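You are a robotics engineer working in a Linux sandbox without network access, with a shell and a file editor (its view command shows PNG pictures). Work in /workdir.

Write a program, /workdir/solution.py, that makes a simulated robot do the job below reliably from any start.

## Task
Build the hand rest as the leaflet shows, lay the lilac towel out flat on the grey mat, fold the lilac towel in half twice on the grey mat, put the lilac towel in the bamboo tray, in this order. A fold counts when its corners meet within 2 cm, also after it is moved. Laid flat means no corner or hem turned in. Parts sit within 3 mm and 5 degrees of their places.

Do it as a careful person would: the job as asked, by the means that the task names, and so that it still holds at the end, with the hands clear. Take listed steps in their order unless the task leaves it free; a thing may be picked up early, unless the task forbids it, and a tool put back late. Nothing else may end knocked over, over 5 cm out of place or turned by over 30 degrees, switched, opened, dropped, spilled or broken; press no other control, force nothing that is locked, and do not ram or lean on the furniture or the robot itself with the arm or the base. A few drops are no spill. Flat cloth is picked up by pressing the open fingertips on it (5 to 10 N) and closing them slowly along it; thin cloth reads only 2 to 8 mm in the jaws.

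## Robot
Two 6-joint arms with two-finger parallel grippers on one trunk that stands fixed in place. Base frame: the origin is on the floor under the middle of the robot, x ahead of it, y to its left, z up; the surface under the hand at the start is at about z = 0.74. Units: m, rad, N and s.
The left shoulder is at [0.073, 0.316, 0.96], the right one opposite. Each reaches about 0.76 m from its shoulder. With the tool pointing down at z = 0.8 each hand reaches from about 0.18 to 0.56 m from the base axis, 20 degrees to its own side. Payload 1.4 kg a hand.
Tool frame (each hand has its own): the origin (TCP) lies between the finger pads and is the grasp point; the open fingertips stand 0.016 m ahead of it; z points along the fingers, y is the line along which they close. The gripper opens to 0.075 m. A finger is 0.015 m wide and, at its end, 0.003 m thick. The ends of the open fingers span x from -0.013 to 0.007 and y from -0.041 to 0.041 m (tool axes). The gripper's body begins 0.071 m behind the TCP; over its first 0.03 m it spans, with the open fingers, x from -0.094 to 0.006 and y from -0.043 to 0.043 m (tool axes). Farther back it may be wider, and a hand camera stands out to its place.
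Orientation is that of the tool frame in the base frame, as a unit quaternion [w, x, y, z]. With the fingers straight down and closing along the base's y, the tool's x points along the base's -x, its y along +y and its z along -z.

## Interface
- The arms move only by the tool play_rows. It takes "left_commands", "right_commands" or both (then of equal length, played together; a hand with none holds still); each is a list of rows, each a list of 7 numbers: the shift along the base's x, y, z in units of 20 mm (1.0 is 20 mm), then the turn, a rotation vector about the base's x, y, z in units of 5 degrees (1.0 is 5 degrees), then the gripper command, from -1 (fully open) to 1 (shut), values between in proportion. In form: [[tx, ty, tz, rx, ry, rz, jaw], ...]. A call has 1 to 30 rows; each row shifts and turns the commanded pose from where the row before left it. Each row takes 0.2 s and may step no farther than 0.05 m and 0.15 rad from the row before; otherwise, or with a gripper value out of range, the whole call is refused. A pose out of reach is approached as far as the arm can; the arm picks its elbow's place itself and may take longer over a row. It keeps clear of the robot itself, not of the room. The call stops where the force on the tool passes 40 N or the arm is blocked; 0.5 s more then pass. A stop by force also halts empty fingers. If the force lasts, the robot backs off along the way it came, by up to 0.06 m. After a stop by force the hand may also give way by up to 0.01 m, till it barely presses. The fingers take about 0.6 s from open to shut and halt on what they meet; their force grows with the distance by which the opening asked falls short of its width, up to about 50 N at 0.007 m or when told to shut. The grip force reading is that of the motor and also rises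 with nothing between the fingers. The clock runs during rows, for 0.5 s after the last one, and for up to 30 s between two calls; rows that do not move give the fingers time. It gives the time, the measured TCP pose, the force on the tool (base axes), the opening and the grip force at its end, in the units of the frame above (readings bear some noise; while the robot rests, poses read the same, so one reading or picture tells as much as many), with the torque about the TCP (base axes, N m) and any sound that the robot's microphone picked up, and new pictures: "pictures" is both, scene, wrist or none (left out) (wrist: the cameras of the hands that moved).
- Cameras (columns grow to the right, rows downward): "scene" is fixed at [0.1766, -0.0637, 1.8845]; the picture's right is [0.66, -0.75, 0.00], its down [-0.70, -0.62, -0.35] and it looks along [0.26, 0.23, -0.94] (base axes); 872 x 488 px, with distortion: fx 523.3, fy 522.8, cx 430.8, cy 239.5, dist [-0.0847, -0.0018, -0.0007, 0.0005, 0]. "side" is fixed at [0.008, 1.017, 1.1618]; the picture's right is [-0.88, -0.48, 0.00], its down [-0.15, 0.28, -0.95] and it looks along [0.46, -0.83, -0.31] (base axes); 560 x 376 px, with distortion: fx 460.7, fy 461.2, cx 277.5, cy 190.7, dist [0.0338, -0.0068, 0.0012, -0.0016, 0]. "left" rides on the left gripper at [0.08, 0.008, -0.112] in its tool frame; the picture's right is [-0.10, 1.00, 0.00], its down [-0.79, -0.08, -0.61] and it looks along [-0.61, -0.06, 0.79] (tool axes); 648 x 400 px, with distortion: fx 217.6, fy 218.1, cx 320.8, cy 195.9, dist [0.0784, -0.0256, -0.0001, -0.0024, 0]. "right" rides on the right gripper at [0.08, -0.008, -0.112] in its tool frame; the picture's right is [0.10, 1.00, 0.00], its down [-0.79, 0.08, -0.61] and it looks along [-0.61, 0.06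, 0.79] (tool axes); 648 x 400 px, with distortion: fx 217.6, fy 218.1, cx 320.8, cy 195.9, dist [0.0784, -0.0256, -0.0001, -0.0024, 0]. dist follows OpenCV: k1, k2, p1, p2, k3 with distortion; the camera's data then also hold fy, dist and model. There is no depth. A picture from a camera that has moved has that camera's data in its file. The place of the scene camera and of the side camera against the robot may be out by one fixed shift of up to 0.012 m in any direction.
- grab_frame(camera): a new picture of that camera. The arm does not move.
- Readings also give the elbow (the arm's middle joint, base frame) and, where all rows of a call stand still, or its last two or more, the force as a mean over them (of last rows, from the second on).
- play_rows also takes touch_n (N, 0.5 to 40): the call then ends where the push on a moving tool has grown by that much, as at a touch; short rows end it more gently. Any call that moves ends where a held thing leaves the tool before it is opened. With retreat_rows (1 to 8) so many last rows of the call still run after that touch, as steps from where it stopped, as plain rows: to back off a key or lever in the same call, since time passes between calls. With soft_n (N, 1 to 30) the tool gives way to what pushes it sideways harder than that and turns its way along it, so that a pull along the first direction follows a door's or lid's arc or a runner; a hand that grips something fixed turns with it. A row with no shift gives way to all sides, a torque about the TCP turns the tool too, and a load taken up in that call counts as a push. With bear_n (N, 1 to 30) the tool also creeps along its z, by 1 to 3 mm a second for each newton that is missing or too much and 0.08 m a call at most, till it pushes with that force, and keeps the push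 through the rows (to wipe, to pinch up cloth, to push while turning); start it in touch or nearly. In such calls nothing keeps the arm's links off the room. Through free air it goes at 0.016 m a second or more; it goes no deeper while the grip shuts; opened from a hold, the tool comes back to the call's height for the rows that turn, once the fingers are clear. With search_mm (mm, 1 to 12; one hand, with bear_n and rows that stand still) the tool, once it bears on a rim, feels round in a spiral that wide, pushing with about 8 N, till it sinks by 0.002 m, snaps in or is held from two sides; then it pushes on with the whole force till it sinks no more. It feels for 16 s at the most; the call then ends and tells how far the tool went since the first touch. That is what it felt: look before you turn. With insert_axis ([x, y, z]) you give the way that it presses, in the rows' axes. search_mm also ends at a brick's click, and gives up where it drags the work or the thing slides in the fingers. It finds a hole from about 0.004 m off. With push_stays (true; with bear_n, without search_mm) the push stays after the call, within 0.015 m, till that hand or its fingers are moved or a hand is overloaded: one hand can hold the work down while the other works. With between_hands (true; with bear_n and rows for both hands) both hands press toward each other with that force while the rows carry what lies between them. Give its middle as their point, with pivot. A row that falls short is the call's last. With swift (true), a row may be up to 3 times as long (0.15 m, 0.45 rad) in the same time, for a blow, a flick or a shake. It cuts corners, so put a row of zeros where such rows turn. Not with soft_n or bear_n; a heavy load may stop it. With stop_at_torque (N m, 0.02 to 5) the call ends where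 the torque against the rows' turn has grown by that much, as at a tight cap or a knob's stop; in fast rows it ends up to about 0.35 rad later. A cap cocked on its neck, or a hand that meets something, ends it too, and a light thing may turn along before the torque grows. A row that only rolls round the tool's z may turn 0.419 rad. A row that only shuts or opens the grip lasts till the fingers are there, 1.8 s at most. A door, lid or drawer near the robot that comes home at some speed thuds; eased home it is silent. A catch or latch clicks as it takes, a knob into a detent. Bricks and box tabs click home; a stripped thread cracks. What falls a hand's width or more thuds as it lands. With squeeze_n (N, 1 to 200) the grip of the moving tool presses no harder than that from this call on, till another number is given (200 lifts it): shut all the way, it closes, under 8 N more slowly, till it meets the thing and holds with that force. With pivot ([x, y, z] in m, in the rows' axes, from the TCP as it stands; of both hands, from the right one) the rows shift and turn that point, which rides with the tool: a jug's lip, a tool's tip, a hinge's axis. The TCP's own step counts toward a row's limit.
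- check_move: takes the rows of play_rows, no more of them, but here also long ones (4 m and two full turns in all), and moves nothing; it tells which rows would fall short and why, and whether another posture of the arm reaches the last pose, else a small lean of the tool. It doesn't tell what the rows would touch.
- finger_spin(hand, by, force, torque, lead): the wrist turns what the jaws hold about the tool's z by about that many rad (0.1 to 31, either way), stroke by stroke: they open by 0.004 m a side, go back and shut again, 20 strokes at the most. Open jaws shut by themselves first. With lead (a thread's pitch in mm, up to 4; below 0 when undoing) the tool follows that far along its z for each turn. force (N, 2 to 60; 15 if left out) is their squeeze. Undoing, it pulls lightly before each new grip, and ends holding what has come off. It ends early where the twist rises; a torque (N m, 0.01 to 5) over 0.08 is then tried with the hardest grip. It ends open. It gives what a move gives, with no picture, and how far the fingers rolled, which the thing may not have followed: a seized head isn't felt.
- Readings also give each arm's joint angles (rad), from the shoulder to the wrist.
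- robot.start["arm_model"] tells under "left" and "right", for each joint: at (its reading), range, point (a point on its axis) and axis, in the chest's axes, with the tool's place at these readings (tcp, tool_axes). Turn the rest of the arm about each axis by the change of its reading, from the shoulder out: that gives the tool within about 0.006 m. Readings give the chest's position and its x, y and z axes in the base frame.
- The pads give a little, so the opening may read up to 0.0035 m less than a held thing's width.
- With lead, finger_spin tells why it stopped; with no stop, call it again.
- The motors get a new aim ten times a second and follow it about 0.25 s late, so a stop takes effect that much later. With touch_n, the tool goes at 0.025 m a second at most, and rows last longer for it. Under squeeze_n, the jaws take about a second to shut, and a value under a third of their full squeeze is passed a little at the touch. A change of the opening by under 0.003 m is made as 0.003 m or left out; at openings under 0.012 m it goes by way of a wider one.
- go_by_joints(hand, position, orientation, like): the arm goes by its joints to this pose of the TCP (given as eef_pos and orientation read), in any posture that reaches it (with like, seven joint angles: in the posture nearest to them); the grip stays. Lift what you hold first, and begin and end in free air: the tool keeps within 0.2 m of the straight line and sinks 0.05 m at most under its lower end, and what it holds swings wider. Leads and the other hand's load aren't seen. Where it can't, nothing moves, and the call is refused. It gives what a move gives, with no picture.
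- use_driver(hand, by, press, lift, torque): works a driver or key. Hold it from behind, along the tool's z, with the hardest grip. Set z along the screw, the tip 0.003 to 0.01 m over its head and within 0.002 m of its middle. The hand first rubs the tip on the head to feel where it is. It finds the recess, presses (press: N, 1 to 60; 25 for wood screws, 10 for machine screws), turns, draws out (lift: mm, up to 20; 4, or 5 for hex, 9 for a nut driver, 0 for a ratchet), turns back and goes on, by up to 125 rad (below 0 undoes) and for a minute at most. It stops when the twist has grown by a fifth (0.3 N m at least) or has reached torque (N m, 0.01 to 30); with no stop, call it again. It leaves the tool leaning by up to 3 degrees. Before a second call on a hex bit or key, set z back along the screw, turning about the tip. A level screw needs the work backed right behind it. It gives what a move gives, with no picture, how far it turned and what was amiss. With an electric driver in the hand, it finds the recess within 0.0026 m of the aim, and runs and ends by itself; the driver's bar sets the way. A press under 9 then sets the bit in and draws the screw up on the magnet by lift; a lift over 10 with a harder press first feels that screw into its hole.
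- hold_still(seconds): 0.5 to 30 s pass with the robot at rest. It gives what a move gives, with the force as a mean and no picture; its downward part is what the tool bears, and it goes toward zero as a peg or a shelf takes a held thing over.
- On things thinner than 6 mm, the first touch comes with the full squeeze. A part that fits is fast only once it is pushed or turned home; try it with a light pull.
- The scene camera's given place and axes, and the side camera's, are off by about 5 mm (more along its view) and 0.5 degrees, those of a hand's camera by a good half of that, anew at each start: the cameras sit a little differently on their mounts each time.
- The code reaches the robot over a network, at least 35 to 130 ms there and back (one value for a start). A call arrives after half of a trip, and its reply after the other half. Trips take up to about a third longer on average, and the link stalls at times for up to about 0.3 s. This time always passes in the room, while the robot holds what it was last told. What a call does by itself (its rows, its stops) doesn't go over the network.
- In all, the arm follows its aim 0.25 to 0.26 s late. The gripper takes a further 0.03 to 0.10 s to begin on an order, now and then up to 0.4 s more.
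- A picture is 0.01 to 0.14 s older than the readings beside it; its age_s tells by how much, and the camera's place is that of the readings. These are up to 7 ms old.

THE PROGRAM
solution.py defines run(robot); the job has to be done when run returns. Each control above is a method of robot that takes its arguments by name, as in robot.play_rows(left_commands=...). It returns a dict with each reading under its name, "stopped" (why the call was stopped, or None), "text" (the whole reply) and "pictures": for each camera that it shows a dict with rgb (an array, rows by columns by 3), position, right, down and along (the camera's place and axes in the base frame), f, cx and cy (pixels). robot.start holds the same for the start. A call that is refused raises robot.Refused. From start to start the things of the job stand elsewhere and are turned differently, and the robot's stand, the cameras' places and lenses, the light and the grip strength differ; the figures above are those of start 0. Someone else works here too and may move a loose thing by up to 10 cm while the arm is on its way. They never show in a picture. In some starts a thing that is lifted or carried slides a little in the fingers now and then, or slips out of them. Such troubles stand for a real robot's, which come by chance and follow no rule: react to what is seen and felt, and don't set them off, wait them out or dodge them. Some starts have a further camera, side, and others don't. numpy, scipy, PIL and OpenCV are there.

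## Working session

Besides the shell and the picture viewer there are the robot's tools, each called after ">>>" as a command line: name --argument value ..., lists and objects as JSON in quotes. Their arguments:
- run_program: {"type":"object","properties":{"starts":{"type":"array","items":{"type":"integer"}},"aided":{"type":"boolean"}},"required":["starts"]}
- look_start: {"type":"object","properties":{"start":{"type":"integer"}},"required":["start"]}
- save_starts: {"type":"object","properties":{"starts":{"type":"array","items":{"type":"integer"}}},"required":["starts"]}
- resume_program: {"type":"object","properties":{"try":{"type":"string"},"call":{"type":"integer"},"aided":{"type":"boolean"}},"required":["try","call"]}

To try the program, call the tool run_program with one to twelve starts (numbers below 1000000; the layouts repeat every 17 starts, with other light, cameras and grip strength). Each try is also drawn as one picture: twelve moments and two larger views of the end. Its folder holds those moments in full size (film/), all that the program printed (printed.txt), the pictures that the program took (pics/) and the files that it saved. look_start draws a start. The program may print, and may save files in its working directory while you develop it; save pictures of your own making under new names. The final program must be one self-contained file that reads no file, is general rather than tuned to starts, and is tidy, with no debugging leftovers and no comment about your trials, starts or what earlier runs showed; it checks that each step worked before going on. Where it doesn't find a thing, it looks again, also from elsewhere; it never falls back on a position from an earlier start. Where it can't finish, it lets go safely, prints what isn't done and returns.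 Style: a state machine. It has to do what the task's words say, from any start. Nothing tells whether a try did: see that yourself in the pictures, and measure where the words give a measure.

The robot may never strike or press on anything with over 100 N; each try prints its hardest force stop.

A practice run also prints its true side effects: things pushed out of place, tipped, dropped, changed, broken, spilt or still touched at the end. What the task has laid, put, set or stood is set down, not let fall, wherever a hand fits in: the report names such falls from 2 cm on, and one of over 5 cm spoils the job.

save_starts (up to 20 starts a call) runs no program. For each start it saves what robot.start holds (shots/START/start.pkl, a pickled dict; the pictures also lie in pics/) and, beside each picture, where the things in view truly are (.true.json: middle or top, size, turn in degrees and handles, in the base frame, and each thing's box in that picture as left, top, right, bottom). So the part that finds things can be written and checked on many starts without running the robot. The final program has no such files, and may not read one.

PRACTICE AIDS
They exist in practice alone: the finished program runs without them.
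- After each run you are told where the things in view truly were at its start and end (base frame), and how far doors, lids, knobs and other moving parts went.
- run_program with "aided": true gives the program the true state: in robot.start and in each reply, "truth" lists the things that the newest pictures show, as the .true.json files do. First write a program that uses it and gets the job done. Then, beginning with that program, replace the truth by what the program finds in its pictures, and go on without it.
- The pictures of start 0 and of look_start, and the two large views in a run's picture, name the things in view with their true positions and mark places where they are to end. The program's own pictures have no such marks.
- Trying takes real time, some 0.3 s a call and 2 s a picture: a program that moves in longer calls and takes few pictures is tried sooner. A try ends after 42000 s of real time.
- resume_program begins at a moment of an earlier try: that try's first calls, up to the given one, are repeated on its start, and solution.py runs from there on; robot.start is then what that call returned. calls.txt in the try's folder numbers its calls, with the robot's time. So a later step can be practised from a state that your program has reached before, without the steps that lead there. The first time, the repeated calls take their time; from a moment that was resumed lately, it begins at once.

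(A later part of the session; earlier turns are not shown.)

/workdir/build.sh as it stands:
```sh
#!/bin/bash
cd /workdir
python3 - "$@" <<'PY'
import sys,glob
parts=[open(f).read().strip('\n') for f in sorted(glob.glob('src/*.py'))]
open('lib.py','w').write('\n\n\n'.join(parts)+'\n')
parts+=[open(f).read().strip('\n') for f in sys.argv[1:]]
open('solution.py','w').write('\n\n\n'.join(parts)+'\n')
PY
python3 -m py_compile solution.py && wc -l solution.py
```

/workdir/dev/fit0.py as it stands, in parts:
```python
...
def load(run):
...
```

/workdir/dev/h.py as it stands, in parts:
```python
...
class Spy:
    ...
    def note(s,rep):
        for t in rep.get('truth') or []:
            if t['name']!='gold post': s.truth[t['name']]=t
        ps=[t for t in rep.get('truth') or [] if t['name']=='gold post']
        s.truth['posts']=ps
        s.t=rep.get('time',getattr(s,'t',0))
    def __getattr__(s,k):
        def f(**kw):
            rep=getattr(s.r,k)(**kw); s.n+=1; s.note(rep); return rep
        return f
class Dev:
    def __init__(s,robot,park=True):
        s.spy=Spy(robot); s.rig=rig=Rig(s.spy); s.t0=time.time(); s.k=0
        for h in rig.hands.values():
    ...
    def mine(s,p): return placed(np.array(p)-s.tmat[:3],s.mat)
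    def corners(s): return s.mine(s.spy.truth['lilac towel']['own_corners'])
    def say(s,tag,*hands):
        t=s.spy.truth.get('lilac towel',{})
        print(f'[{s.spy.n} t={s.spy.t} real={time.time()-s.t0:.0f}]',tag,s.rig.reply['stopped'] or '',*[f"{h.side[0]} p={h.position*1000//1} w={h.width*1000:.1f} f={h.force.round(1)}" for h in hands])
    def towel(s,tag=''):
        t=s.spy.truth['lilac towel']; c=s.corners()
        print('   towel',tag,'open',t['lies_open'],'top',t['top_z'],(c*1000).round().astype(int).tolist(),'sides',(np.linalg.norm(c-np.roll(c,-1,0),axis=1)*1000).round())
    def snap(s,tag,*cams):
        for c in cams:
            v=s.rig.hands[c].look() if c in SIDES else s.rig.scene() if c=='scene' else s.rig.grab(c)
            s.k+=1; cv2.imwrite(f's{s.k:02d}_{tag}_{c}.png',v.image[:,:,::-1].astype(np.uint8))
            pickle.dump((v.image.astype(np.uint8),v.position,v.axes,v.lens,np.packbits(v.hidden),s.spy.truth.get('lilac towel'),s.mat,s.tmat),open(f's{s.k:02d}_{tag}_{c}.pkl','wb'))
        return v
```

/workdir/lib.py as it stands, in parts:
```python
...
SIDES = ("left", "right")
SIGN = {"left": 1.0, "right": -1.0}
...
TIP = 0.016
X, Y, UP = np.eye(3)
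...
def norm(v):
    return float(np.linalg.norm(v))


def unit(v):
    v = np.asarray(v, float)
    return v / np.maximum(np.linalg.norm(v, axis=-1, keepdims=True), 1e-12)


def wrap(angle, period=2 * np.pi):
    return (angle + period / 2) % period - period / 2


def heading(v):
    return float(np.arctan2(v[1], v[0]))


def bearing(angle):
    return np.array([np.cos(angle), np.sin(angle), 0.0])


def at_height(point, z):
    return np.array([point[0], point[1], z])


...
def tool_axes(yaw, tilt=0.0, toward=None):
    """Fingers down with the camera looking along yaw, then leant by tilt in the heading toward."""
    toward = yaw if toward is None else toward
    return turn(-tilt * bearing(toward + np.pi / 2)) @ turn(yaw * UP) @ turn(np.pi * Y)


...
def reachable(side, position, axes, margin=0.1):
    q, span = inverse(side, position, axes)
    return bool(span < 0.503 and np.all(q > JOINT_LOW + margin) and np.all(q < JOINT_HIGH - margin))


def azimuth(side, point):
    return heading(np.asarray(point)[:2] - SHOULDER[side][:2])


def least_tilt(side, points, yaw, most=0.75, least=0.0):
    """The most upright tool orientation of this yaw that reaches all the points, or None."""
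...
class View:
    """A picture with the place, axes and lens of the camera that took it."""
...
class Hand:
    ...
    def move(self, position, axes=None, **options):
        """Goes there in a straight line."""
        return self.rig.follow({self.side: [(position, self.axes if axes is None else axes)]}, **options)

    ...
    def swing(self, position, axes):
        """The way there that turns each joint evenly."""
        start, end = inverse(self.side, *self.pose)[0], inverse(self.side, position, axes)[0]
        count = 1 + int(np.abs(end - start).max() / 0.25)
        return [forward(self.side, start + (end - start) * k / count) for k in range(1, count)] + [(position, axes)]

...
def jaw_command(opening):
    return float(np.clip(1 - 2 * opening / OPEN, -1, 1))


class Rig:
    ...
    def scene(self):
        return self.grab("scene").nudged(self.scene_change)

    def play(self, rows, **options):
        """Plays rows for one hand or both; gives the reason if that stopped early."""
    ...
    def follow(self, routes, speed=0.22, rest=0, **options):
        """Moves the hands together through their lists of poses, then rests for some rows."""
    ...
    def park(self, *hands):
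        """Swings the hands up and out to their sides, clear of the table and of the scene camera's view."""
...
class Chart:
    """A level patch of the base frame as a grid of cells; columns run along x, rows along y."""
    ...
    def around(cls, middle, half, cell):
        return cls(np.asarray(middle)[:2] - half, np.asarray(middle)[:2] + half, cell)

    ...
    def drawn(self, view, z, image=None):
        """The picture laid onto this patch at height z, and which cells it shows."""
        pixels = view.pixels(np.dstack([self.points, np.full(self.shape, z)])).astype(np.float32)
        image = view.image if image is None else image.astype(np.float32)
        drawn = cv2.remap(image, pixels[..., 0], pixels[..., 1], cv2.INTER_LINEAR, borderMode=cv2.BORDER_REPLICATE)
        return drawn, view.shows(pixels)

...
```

View /workdir/my/a.png

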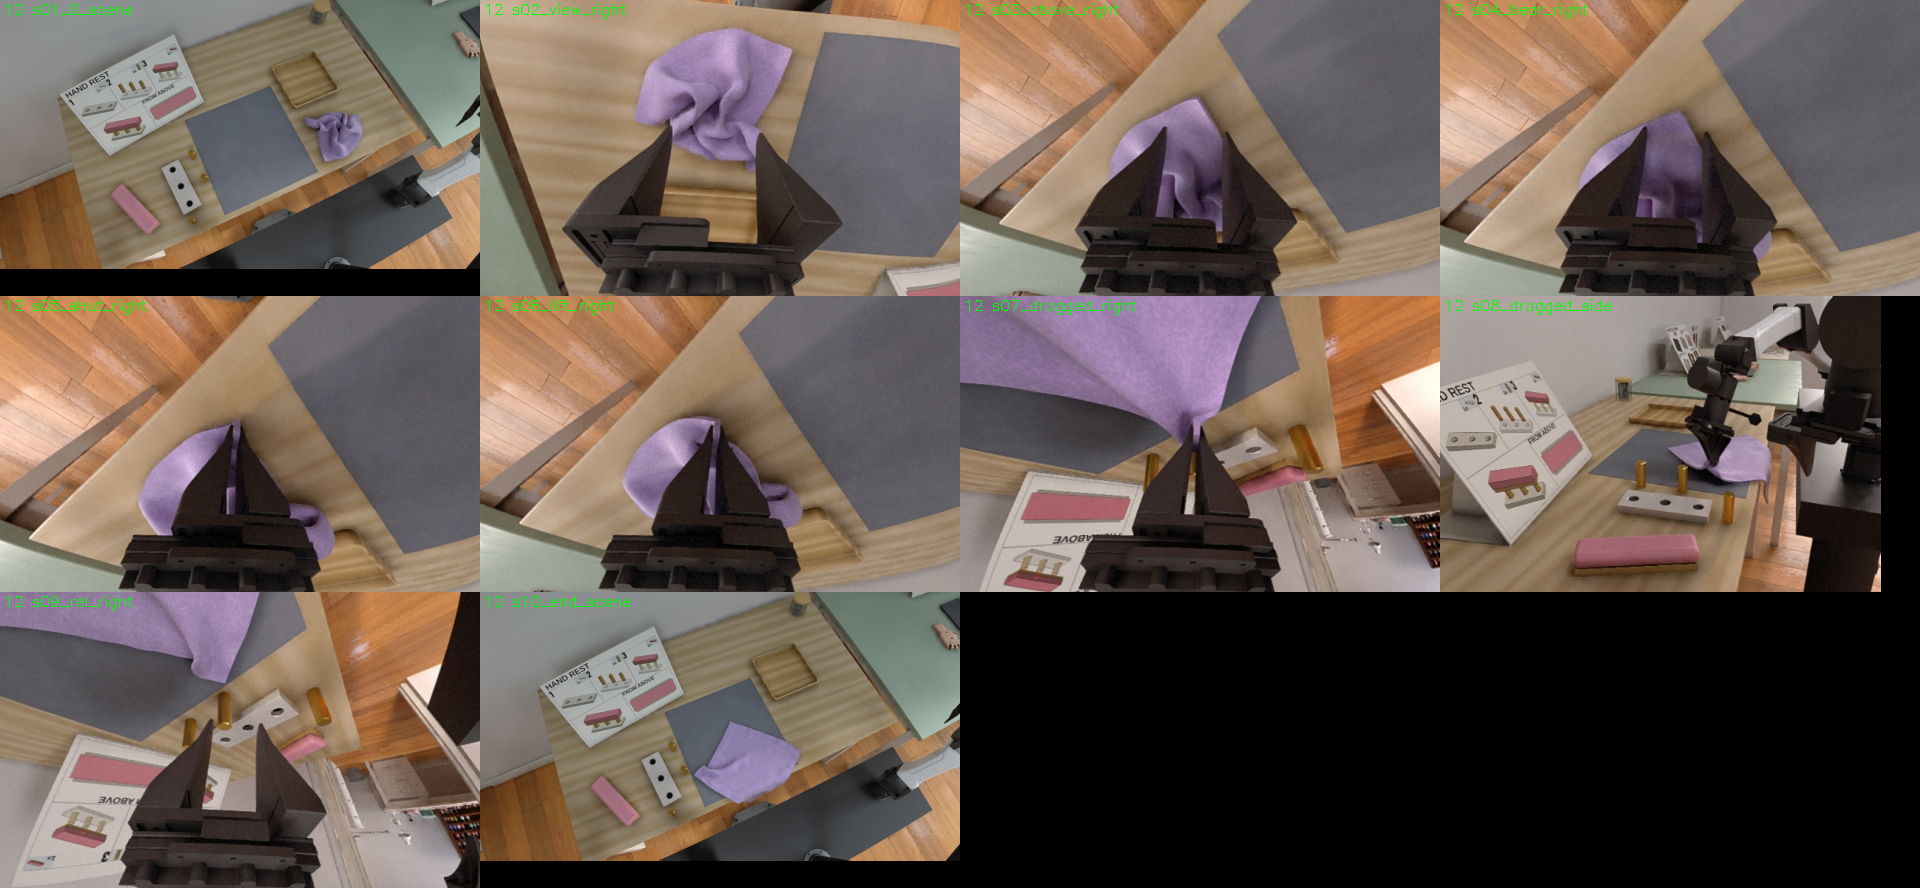

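```bash
cd /workdir
python3 - <<'E'
import pickle,numpy as np,json,glob
np.set_printoptions(precision=0,suppress=True,linewidth=220)
for k in range(17):
    T=json.load(open(glob.glob(f'shots/{k}/**/*scene.true.json',recursive=True)[0]))
    T=T if isinstance(T,list) else T.get('things',T)
    if k==0: print([ (t['name'],list(t.keys())) for t in T if t['name'] in('lilac towel','grey mat')])
    g=lambda n:[t for t in T if n in t['name']]
    P=lambda t:np.array(t.get('top',t.get('centre',t.get('middle'))))[:2]*1000
    m=P(g('grey mat')[0]); tw=g('towel')
    s=f"{k:2d} mat {m}"
    if tw: s+=f" tw {(np.array(tw[0]['own_corners'])[:,:2]*1000-m).round().astype(int).tolist()}"
    for n in('foot','cushion'):
        for t in g(n): s+=f" {n} {P(t)} {t.get('turn',t.get('turn_deg',t.get('yaw')))}"
    s+=' posts '+str([P(t).round().astype(int).tolist() for t in g('post')])
    print(s)
E
```

```text
[('lilac towel', ['name', 'centre', 'corners', 'top_z', 'own_corners', 'lies_open', 'box']), ('grey mat', ['name', 'top', 'size', 'yaw'])]
 0 mat [412. 100.] tw [[-9, -226], [-44, -359], [-27, -431], [-191, -257]] foot [501. 342.] -159.0 cushion [499. 481.] -3.0 posts [[276, 423], [305, 332], [288, 472]]
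 1 mat [512.  50.] tw [[-17, -257], [-62, -370], [-36, -444], [-210, -265]] foot [505. 261.] -171.0 cushion [525. 435.] 7.0 posts [[376, 370], [597, 348], [320, 334]]
 2 mat [512. -50.] tw [[11, -247], [-44, -362], [-50, -432], [-188, -222]] foot [381. 238.] 84.0 cushion [630. 198.] 3.0 posts [[485, 310], [636, 278], [346, 414]]
 3 mat [512. 100.] tw [[-1, -244], [-32, -374], [3, -423], [-215, -300]] foot [641. 435.] 78.0 cushion [494. 513.] 64.0 posts [[383, 397], [342, 414], [388, 564]]
 4 mat [412.   0.] tw [[15, -286], [-25, -411], [12, -462], [-200, -331]] foot [438. 254.] 3.0 cushion [497. 426.] 62.0 posts [[285, 263], [320, 411], [262, 480]]
 5 mat [462.   0.] tw [[-6, -215], [-52, -335], [-48, -399], [-214, -214]] foot [508. 223.] -34.0 cushion [545. 417.] 38.0 posts [[297, 236], [324, 344], [380, 306]]
 6 mat [462.  50.] tw [[-4, -222], [-50, -325], [-32, -398], [-190, -212]] foot [553. 252.] 123.0 cushion [565. 485.] 18.0 posts [[395, 343], [336, 367], [376, 445]]
 7 mat [462.   0.] tw [[45, -294], [-9, -402], [-11, -466], [-148, -263]] foot [443. 247.] -165.0 cushion [509. 427.] 13.0 posts [[282, 334], [312, 422], [301, 253]]
 8 mat [462. -50.] tw [[-9, -229], [-41, -357], [-15, -422], [-193, -255]] foot [546. 151.] -97.0 cushion [565. 325.] 173.0 posts [[353, 402], [610, 404], [430, 191]]
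 9 mat [412.   0.] tw [[-16, -282], [-37, -415], [-11, -467], [-228, -339]] foot [358. 209.] -142.0 cushion [518. 466.] -54.0 posts [[486, 254], [331, 426], [549, 217]]
10 mat [412. -50.] tw [[-25, -265], [-14, -392], [12, -441], [-211, -348]] foot [406. 179.] -71.0 cushion [452. 402.] 105.0 posts [[280, 196], [315, 314], [269, 285]]
11 mat [462.   0.] tw [[14, -276], [-24, -402], [-3, -460], [-191, -292]] foot [565. 281.] -134.0 cushion [539. 493.] -172.0 posts [[302, 440], [278, 315], [349, 235]]
12 mat [462.  50.] tw [[17, -262], [-41, -371], [-59, -453], [-175, -229]] foot [419. 344.] 5.0 cushion [409. 523.] 23.0 posts [[406, 256], [286, 349], [505, 264]]
13 mat [462. -50.] tw [[12, -261], [-18, -389], [8, -448], [-188, -305]] foot [543. 184.] 22.0 cushion [484. 371.] 153.0 posts [[354, 191], [307, 284], [328, 425]]
14 mat [462. -50.] tw [[36, -213], [-9, -322], [-10, -414], [-149, -205]] foot [499. 163.] 104.0 cushion [564. 401.] -101.0 posts [[398, 257], [321, 201], [359, 355]]
15 mat [512. 150.] tw [[37, -320], [-23, -424], [-28, -490], [-155, -282]] foot [577. 367.] 45.0 cushion [411. 507.] 1.0 posts [[421, 426], [339, 568], [347, 389]]
16 mat [462. 150.] tw [[1, -250], [-45, -371], [-14, -424], [-207, -277]] foot [550. 405.] -6.0 cushion [522. 624.] -84.0 posts [[317, 486], [415, 543], [361, 430]]
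```

```bash
cd /workdir && cat > dev/t.py <<'E'
S=0.29
def carry_axes(side,p,yaw,least=0.0):
    R=least_tilt(side,p,yaw,most=1.3,least=least)
    if R is None:
        print('no reach',side,p,yaw); R=tool_axes(yaw,0.9,azimuth(side,p))
    return R
def pinch_plan(side,p,yaws,weight=0.5):
    """yaws: wished yaw(s) mod pi"""
    best=None
    for yaw in azimuth(side,p)+np.arange(-1.7,1.71,0.05):
        off=min(abs(wrap(yaw-w,np.pi)) for w in yaws)
        for tilt in np.arange(0,0.7,0.025):
            R=tool_axes(yaw,tilt)
            if all(reachable(side,at_height(p,z)-R[:,2]*TIP,R) for z in (0.741,0.79)):
                c=tilt+weight*off+0.05*abs(yaw-azimuth(side,p))
                if best is None or c<best[0]: best=(c,yaw,tilt)
                break
    return best
def pinch(d,jobs,w=0.04,press=7,rows=8,snap=False):
    """jobs: {side:(point,yaw,tilt)}"""
    rig=d.rig; tip=lambda s,z: at_height(jobs[s][0],z)-tool_axes(*jobs[s][1:])[:,2]*TIP
    routes={}
    for s,(p,yaw,tilt) in jobs.items():
        h=rig.hands[s]; h.opening=w
        routes[s]=h.swing(tip(s,0.83),carry_axes(s,tip(s,0.83),yaw,tilt))
    rig.follow(routes)
    rig.follow({s:[(tip(s,0.765),tool_axes(*jobs[s][1:]))] for s in jobs})
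    for s in jobs:
        rig.hands[s].move(tip(s,0.73),tool_axes(*jobs[s][1:]),touch_n=4)
    rig.play({s:[[0.0]*6+[jaw_command(w)]]*2 for s in jobs},bear_n=press)
    if snap: d.snap('bear',*jobs)
    rig.play({s:[[0.0]*6+[jaw_command(x)] for x in np.linspace(w,0,rows+1)[1:]] for s in jobs},bear_n=press)
    for s in jobs: rig.hands[s].opening=0.0
    d.say('pinched '+str({s:np.round(jobs[s][1:],2).tolist() for s in jobs}),*[rig.hands[s] for s in jobs])
def corner_job(side,c,k,inset,kind='diag'):
    a,b=unit(at_height(c[(k+1)%4]-c[k],0)),unit(at_height(c[k-1]-c[k],0))
    inward=unit(a+b); p=at_height(c[k]+inset*inward,0.741)
    _,yaw,tilt=pinch_plan(side,p,[heading(inward)+(np.pi/2 if kind=='diag' else 0)])
    return p,yaw,tilt
def tool_yaw(R): return heading(R[:,1])-np.pi/2
def release(d,sides,w=0.03,up=0.08,back=np.zeros(3)):
    rig=d.rig
    rig.play({s:[[0.0]*6+[jaw_command(x)] for x in np.linspace(0.004,w,4)[1:]] for s in sides})
    routes={}
    for s in sides:
        h=rig.hands[s]; h.opening=w; p=h.position+up*UP+back
        routes[s]=[(p,carry_axes(s,p,wrap(tool_yaw(h.axes))))]
    rig.follow(routes,speed=0.1)
def drag(d):
    rig=d.rig; h=rig.right; c=d.corners(); m=d.mine(d.spy.truth['lilac towel']['centre'])
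    inward=unit(at_height(m-c[3],0)); p=at_height(c[3]+0.02*inward,0.741)
    _,yaw,tilt=pinch_plan('right',p,[heading(inward)])
    pinch(d,{'right':(p,yaw,tilt)})
    goal=d.mat[:3]+[-0.03,0.09,0.06]
    while least_tilt('right',goal,azimuth('right',goal),most=0.6) is None: goal+=[-0.005,-0.005,0]
    via=d.mat[:3]+[-0.06,-0.15,0.09]; yg=azimuth('right',goal)
    rig.follow({'right':[(at_height(h.position,0.80),h.axes),(via,carry_axes('right',via,(yaw+yg)/2)),(goal,carry_axes('right',goal,yg)),
       (at_height(goal,0.765),carry_axes('right',goal,yg))]},speed=0.15)
    d.say('dragged',h); release(d,['right']); rig.park(h); d.snap('dragged','scene'); d.towel()
def lay(d,kl,kr,inset=0.018,w=0.04):
    rig=d.rig; c=d.corners()
    jobs={'left':corner_job('left',c,kl,inset),'right':corner_job('right',c,kr,inset)}
    pinch(d,jobs,w)
    pl,pr=rig.left.position,rig.right.position; gap=norm(pl-pr); mid=(pl+pr)/2; ang=heading(pl-pr); print('gap',gap,'ang',ang)
    y0=d.mat[1]+np.clip(-d.mat[1],-0.025,0.025); x0=d.mat[0]-0.18
    D=max(gap,0.23)
    yaws={s:jobs[s][1] for s in SIDES}
    routes={s:[] for s in SIDES}
    def add(mid,ang,gap,t,least=0):
        for s in SIDES:
            p=mid+SIGN[s]*gap/2*bearing(ang); yaw=(1-t)*yaws[s]+t*SIGN[s]*0.3
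            routes[s].append((p,carry_axes(s,p,yaw,least)))
    add(at_height(mid,0.82),ang,gap,0)
    top=np.array([x0+S-0.02,y0,0.741+S+0.05])
    for t in (0.33,0.66,1): add(at_height(mid,0.82)*(1-t)+top*t,ang+t*(np.pi/2-ang),gap+t*(D-gap),t)
    rig.follow(routes,speed=0.18); d.say('hanging',rig.left,rig.right); d.snap('hang','scene','left'); d.towel()
    routes={s:[] for s in SIDES}
    for x,z in [(S-0.03,S-0.01),(S*0.7,S*0.72),(S*0.45,S*0.46),(S*0.22,S*0.22),(0.035,0.035),(0.025,0.022)]:
        add(np.array([x0+x,y0,0.741+z]),np.pi/2,D,1)
    rig.follow(routes,speed=0.15); d.say('laid',rig.left,rig.right); d.snap('laid','left','right')
    release(d,SIDES); rig.park(); d.snap('flat','scene'); d.towel(); d.say('flat')
E
cat > dev/e2.py <<'E'
def run(robot):
    d=Dev(robot); d.snap('0','scene'); d.towel(); print('mat',d.mat)
    drag(d); lay(d,3,0)
E
./build.sh dev/h.py dev/t.py dev/e2.py
```

```text
762 solution.py
```

>>> run_program --starts '[4,7,3]' --aided true

```text
start 4: the program ran to its end; ended at 54 s after 28 calls; force stops 0; side effects: none; picture: runs/006_start4/film.png
truly, at the start (base frame, m): hand rest foot middle [0.438, 0.254, 0.749], turned 3.0 degrees; wrist cushion middle [0.497, 0.426, 0.76], turned 62.0 degrees; gold post middle [0.285, 0.263, 0.772], turned -144.0 degrees; gold post middle [0.32, 0.411, 0.772], turned -6.0 degrees; gold post middle [0.262, 0.48, 0.772], turned 33.0 degrees; lilac towel middle [0.353, -0.375, 0.76], its own corners [[0.427, -0.286, 0.743], [0.387, -0.411, 0.743], [0.424, -0.462, 0.746], [0.212, -0.331, 0.751]], 34% lying open; grey mat top [0.412, 0.0, 0.741], turned -90.0 degrees; tray top [0.577, -0.33, 0.745], turned -90.0 degrees; leaflet middle [0.74, 0.274, 0.873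], turned -83.0 degrees
truly, at the end (base frame, m): hand rest foot middle [0.438, 0.254, 0.749], turned 3.0 degrees; wrist cushion middle [0.497, 0.426, 0.76], turned 62.0 degrees; gold post middle [0.285, 0.263, 0.772], turned -144.0 degrees; gold post middle [0.32, 0.411, 0.772], turned -6.0 degrees; gold post middle [0.262, 0.48, 0.772], turned 33.0 degrees; lilac towel middle [0.492, -0.089, 0.759], its own corners [[0.595, -0.077, 0.744], [0.532, -0.162, 0.745], [0.426, -0.062, 0.744], [0.438, 0.083, 0.757]], 30% lying open; grey mat top [0.412, 0.0, 0.741], turned -90.0 degrees; tray top [0.577, -0.33, 0.745], turned -90.0 degrees
   towel  open 0.34 top 0.794 [[404, -295, 743], [364, -420, 743], [401, -471, 746], [189, -341, 751]] sides [131.  63. 249. 220.]
mat [ 0.389 -0.009  0.741  0.   ]
[7 t=13.4 real=21] pinched {'right': [-0.3, 0.0]} stopped in row 6 (right hand): the held thing left the tool; the commanded pose is now the measured one r p=[ 205. -348.  759.] w=9.0 f=[ 0.6 -0.7  8.3]
[8 t=16.3 real=29] dragged stopped in row 12 (right hand): the held thing left the tool; the commanded pose is now the measured one r p=[ 334. -114.  824.] w=0.0 f=[-0.2  0.1  0.4]
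   towel  open 0.51 top 0.797 [[411, -294, 743], [367, -420, 743], [161, -361, 743], [350, -136, 744]] sides [133. 215. 293. 169.]
[18 t=42.9 real=82] pinched {'left': [-0.16, 0.3], 'right': [-1.53, 0.0]}  l p=[ 342. -165.  761.] w=3.9 f=[-2.  -0.3  7.7] r p=[ 391. -292.  767.] w=3.6 f=[-0.8 -0.6  7.7]
gap 0.13597863788366865 ang 1.935569100838823
[19 t=45.3 real=92] hanging  l p=[414. -13. 946.] w=3.4 f=[ 2.3 -3.6 -0.2] r p=[ 448. -190.  968.] w=3.4 f=[-3.4  0.1 -2.3]
   towel  open 0.31 top 0.969 [[460, -113, 950], [493, -233, 767], [339, -145, 744], [423, -17, 924]] sides [221. 179. 236. 106.]
[22 t=46.6 real=100] laid  l p=[436.  40. 980.] w=3.4 f=[ 2.1 -4.7 -0.1] r p=[ 459. -147.  994.] w=3.4 f=[-1.6  3.4 -2.6]
   towel  open 0.3 top 0.793 [[572, -86, 744], [509, -171, 745], [403, -71, 744], [414, 74, 757]] sides [106. 146. 146. 225.]
[28 t=54.0 real=110] flat

start 7: the program ran to its end; ended at 76 s after 28 calls; force stops 0; side effects: none; picture: runs/006_start7/film.png
truly, at the start (base frame, m): hand rest foot middle [0.443, 0.247, 0.749], turned -165.0 degrees; wrist cushion middle [0.509, 0.427, 0.76], turned 13.0 degrees; gold post middle [0.282, 0.334, 0.772], turned 173.0 degrees; gold post middle [0.312, 0.422, 0.772], turned 31.0 degrees; gold post middle [0.301, 0.253, 0.772], turned -93.0 degrees; lilac towel middle [0.416, -0.357, 0.761], its own corners [[0.507, -0.294, 0.743], [0.453, -0.402, 0.743], [0.451, -0.466, 0.748], [0.314, -0.263, 0.75]], 32% lying open; grey mat top [0.462, 0.0, 0.741], turned -90.0 degrees; tray top [0.627, -0.33, 0.745], turned -90.0 degrees
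truly, at the end (base frame, m): hand rest foot middle [0.443, 0.247, 0.749], turned -165.0 degrees; wrist cushion middle [0.509, 0.427, 0.76], turned 13.0 degrees; gold post middle [0.282, 0.334, 0.772], turned 173.0 degrees; gold post middle [0.312, 0.422, 0.772], turned 31.0 degrees; gold post middle [0.301, 0.253, 0.772], turned -93.0 degrees; lilac towel middle [0.495, 0.102, 0.759], its own corners [[0.542, 0.182, 0.747], [0.526, -0.001, 0.744], [0.519, 0.185, 0.744], [0.301, 0.131, 0.751]], 39% lying open; grey mat top [0.462, 0.0, 0.741], turned -90.0 degrees; tray top [0.627, -0.33, 0.745], turned -90.0 degrees
   towel  open 0.32 top 0.801 [[514, -295, 743], [459, -403, 743], [457, -467, 748], [321, -263, 750]] sides [121.  64. 245. 196.]
mat [ 0.47  -0.001  0.741 -0.006]
[7 t=18.8 real=39] pinched {'right': [-0.77, 0.0]}  r p=[ 330. -279.  755.] w=5.5 f=[ 0.  -1.2  8.1]
[8 t=23.2 real=55] dragged  r p=[447.  89. 766.] w=3.4 f=[0.2 0.2 0.8]
   towel  open 0.61 top 0.789 [[549, -111, 744], [508, -254, 743], [281, -78, 745], [476, 137, 745]] sides [148. 287. 290. 259.]
[18 t=55.9 real=138] pinched {'left': [-0.21, 0.0], 'right': [1.58, 0.1]}  l p=[469. 113. 758.] w=6.3 f=[-0.7 -1.1  7.9] r p=[ 521. -116.  763.] w=0.0 f=[-1.6  0.3  7.8]
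gap 0.23488078785018376 ang 1.7910502620183801
[19 t=60.1 real=151] hanging  l p=[ 560.  125. 1071.] w=5.0 f=[-1.2  0.  -1.8] r p=[ 570. -116. 1074.] w=0.0 f=[-1.4  0.  -1.7]
   towel  open 0.19 top 1.081 [[632, 195, 831], [532, -2, 744], [568, 209, 814], [575, 122, 1061]] sides [238. 225. 262. 248.]
[22 t=64.5 real=165] laid  l p=[317. 115. 768.] w=5.0 f=[ 0.2 -0.2  0.7] r p=[ 315. -117.  765.] w=0.0 f=[-0.1 -0.5  0.6]
   towel  open 0.39 top 0.788 [[551, 181, 747], [534, -2, 744], [528, 184, 744], [310, 131, 751]] sides [184. 186. 225. 246.]
[28 t=76.0 real=185] flat

start 3: the program ran to its end; ended at 145 s after 62 calls; force stops 0; side effects: none; picture: runs/006_start3/film.png
truly, at the start (base frame, m): hand rest foot middle [0.641, 0.435, 0.749], turned 78.0 degrees; wrist cushion middle [0.494, 0.513, 0.76], turned 64.0 degrees; gold post middle [0.383, 0.397, 0.772], turned -6.0 degrees; gold post middle [0.342, 0.414, 0.772], turned 12.0 degrees; gold post middle [0.388, 0.564, 0.772], turned -144.0 degrees; lilac towel middle [0.442, -0.239, 0.759], its own corners [[0.511, -0.144, 0.743], [0.48, -0.274, 0.743], [0.515, -0.323, 0.746], [0.297, -0.2, 0.75]], 35% lying open; grey mat top [0.512, 0.1, 0.741], turned -90.0 degrees; tray top [0.677, -0.23, 0.745], turned -90.0 degrees
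truly, at the end (base frame, m): hand rest foot middle [0.641, 0.435, 0.749], turned 78.0 degrees; wrist cushion middle [0.494, 0.513, 0.76], turned 64.0 degrees; gold post middle [0.383, 0.397, 0.772], turned -6.0 degrees; gold post middle [0.342, 0.414, 0.772], turned 12.0 degrees; gold post middle [0.388, 0.564, 0.772], turned -144.0 degrees; lilac towel middle [0.485, -0.033, 0.757], its own corners [[0.431, -0.053, 0.761], [0.45, -0.052, 0.744], [0.63, 0.014, 0.746], [0.612, -0.098, 0.743]], 39% lying open; grey mat top [0.512, 0.1, 0.741], turned -90.0 degrees; tray top [0.677, -0.23, 0.745], turned -90.0 degrees
cal 0.9583333333333334 0.9858333333333333
cal 0.9416666666666667 0.9809523809523809
   towel  open 0.35 top 0.793 [[512, -133, 743], [481, -263, 743], [516, -312, 746], [298, -189, 750]] sides [134.  60. 250. 221.]
mat [ 0.513  0.111  0.741 -0.   ]
[40 t=77.7 real=89] pinched {'right': [-0.26, 0.0]}  r p=[ 314. -195.  761.] w=2.9 f=[ 0.3 -0.6  8.2]
[41 t=82.4 real=105] dragged  r p=[457. 172. 766.] w=0.0 f=[-0.6  1.4 -0.1]
   towel  open 0.62 top 0.786 [[572, -49, 744], [480, -176, 743], [296, -15, 745], [472, 197, 748]] sides [157. 245. 276. 266.]
[52 t=121.8 real=198] pinched {'left': [-0.14, 0.0], 'right': [1.37, 0.43]}  l p=[464. 177. 755.] w=0.0 f=[-0.6 -0.9  7.7] r p=[550. -44. 767.] w=3.6 f=[-3.5 -2.   8.1]
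gap 0.23800936316014015 ang 1.9407855470082338
[53 t=126.1 real=214] hanging  l p=[ 604.  207. 1072.] w=0.0 f=[-2.5  1.4 -2.1] r p=[ 607.  -39. 1070.] w=3.0 f=[-3. -1. -2.]
   towel  open 0.14 top 1.069 [[605, -6, 957], [583, 6, 894], [682, 11, 772], [651, -124, 813]] sides [ 68. 157. 144. 192.]
[56 t=130.5 real=229] laid  l p=[359. 207. 766.] w=0.0 f=[1.3 0.3 0.2] r p=[365. -27. 768.] w=3.0 f=[ 3.6 -0.9  7. ]
   towel  open 0.39 top 0.788 [[432, -42, 761], [451, -41, 744], [631, 25, 746], [613, -87, 743]] sides [ 26. 192. 113. 187.]
[62 t=144.8 real=264] flat
```

```bash
cd /workdir && cat > dev/crop.py <<'E'
import sys,glob,cv2,numpy as np,os,pickle
sys.path.insert(0,'/workdir')
from lib import *
# usage: crop.py cols size files(pkl or png)... ; scene pkl -> top view round the mat, others -> picture
cols=int(sys.argv[1]); W=int(sys.argv[2]); ims=[]
for f in sys.argv[3:]:
    f=f[:-4]
    im=cv2.imread(f+'.png')
    if f.endswith('scene') and os.path.exists(f+'.pkl'):
        img,pos,ax,lens,hid,tw,mat,tmat=pickle.load(open(f+'.pkl','rb'))
        ch=Chart.around(mat[:2]+[0.03,-0.12],0.34,0.68/W); d,_=ch.drawn(View(img.astype(np.float32),pos,ax,lens),0.745)
        im=np.ascontiguousarray(d[:,:,::-1].astype(np.uint8).transpose(1,0,2)[::-1,::-1])
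    elif f.endswith(('left','right')): im=np.ascontiguousarray(im[::-1,::-1][:,124:524])
    k=min(W/im.shape[1],W/im.shape[0]); im=cv2.resize(im,None,fx=k,fy=k,interpolation=cv2.INTER_AREA)
    g=np.log(0.45)/np.log(im.mean()/255); im=(255*(im/255)**min(g,1)).astype(np.uint8)
    o=np.zeros((W,W,3),np.uint8); o[:im.shape[0],:im.shape[1]]=im[:W,:W]
    cv2.putText(o,f.split('/')[-2].split('_')[-1][5:]+' '+os.path.basename(f),(3,14),0,0.45,(0,255,0),1); ims.append(o)
while len(ims)%cols: ims.append(np.zeros((W,W,3),np.uint8))
cv2.imwrite('/workdir/my/a.png',np.vstack([np.hstack(ims[i:i+cols]) for i in range(0,len(ims),cols)]))
E
python3 dev/crop.py 7 270 runs/006_start{4,7,3}/s*.png; cat runs/006_start4/calls.txt | head -30 | tr '\n' ';'
```

```text
1 4.2 s play_rows;2 4.3 s grab_frame;3 6.9 s play_rows;4 7.8 s play_rows;5 9.5 s play_rows;6 10.5 s play_rows;7 13.4 s play_rows;8 16.3 s play_rows;9 18.0 s play_rows;10 19.6 s play_rows;11 23.4 s play_rows;12 23.5 s grab_frame;13 29.6 s play_rows;14 30.7 s play_rows;15 32.2 s play_rows;16 33.6 s play_rows;17 34.6 s play_rows;18 42.9 s play_rows;19 45.3 s play_rows;20 45.3 s grab_frame;21 45.4 s grab_frame;22 46.6 s play_rows;23 46.6 s grab_frame;24 46.7 s grab_frame;25 48.3 s play_rows;26 49.5 s play_rows;27 54.0 s play_rows;28 54.1 s grab_frame;
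```

View /workdir/my/a.png

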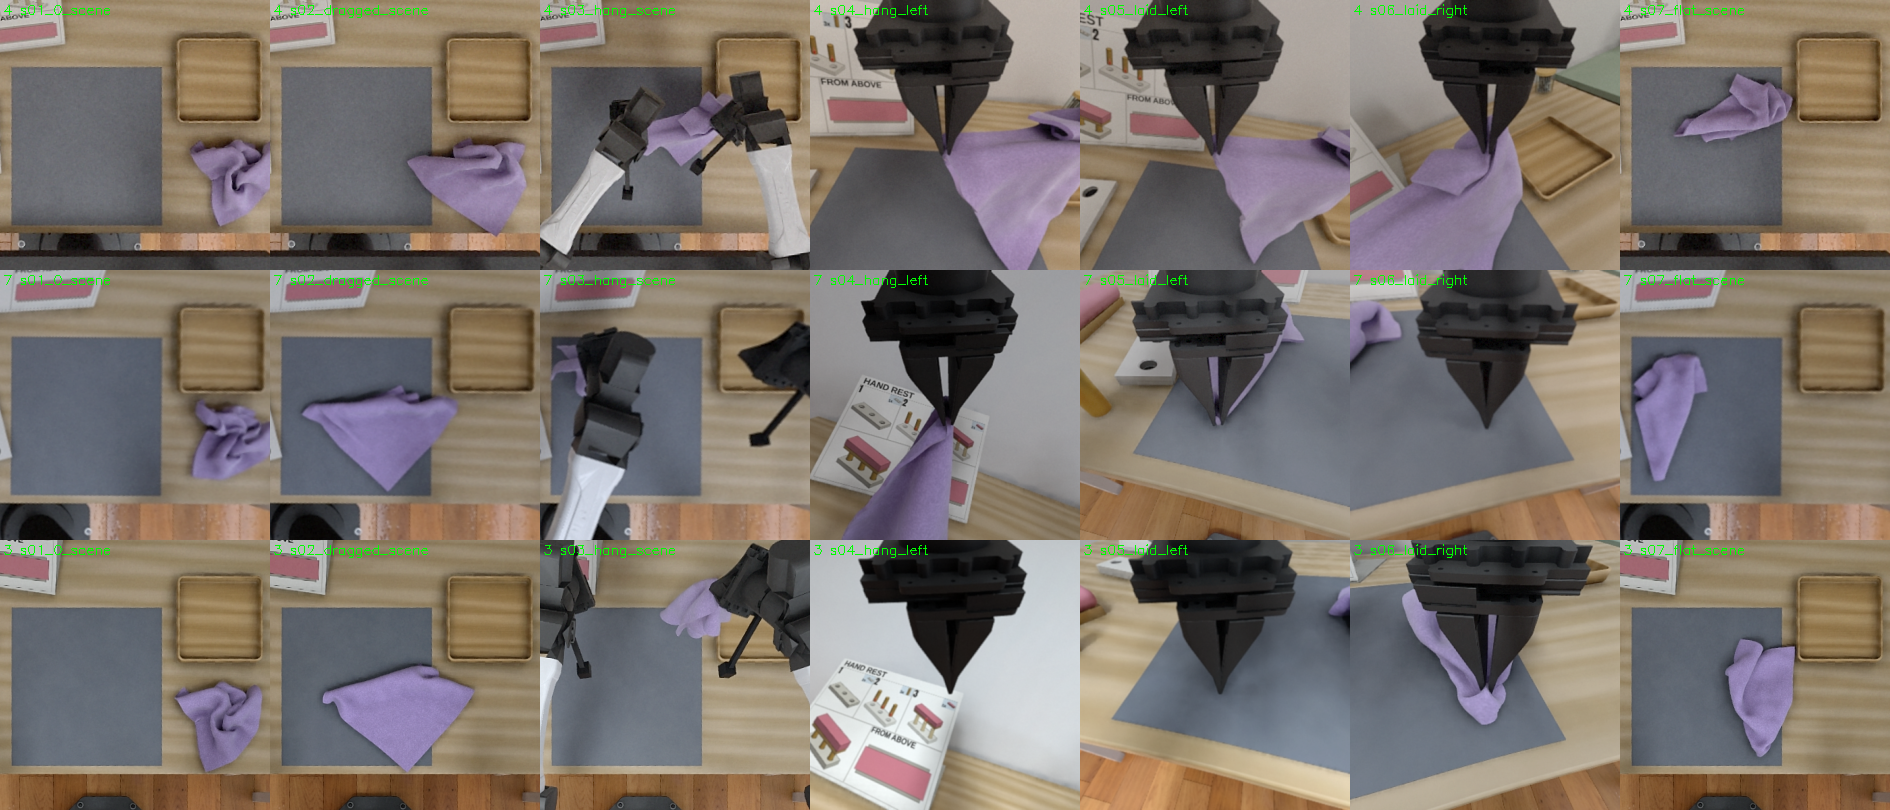

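```bash
cd /workdir && python3 - <<'E'
s=open('dev/h.py').read()
s=s.replace("""rep=getattr(s.r,k)(**kw); s.n+=1; s.note(rep); return rep""","""rep=getattr(s.r,k)(**kw); s.n+=1; s.note(rep)
            open('texts.txt','a').write(f"--- {s.n} {k} { {a:(len(b) if a.endswith('commands') else b) for a,b in kw.items()} }\\n{rep.get('text','')[:1500]}\\n")
            return rep""")
open('dev/h.py','w').write(s)
s=open('dev/t.py').read()
s=s.replace("""def pinch_plan(side,p,yaws,weight=0.5):""","""def pinch_plan(side,p,yaws,weight=0.5,other=None):""")
s=s.replace("""                if best is None or c<best[0]""","""                if other is not None: c+=5*max(0,0.22-norm((p-0.11*bearing(yaw)-other)[:2]))
                if best is None or c<best[0]""")
s=s.replace("def corner_job(side,c,k,inset,kind='diag'):","def corner_job(side,c,k,inset,kind='diag',other=None):")
s=s.replace("if kind=='diag' else 0)])","if kind=='diag' else 0)],other=other)")
s=s.replace("corner_job('left',c,kl,inset),'right':corner_job('right',c,kr,inset)","corner_job('left',c,kl,inset,other=c[kr]),'right':corner_job('right',c,kr,inset,other=c[kl])")
s=s.replace("p=at_height(c[3]+0.02*inward,0.741)","p=at_height(c[3]+0.03*inward,0.741)").replace("pinch(d,{'right':(p,yaw,tilt)})","pinch(d,{'right':(p,yaw,tilt)},0.05)")
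s=s.replace("def lay(d,kl,kr,inset=0.018,w=0.04):","def lay(d,kl,kr,inset=0.03,w=0.05):")
open('dev/t.py','w').write(s)
E
cat > dev/e2.py <<'E'
def run(robot):
    d=Dev(robot); d.towel()
    drag(d); lay(d,2,1)
E
./build.sh dev/h.py dev/t.py dev/e2.py
```

```text
765 solution.py
```

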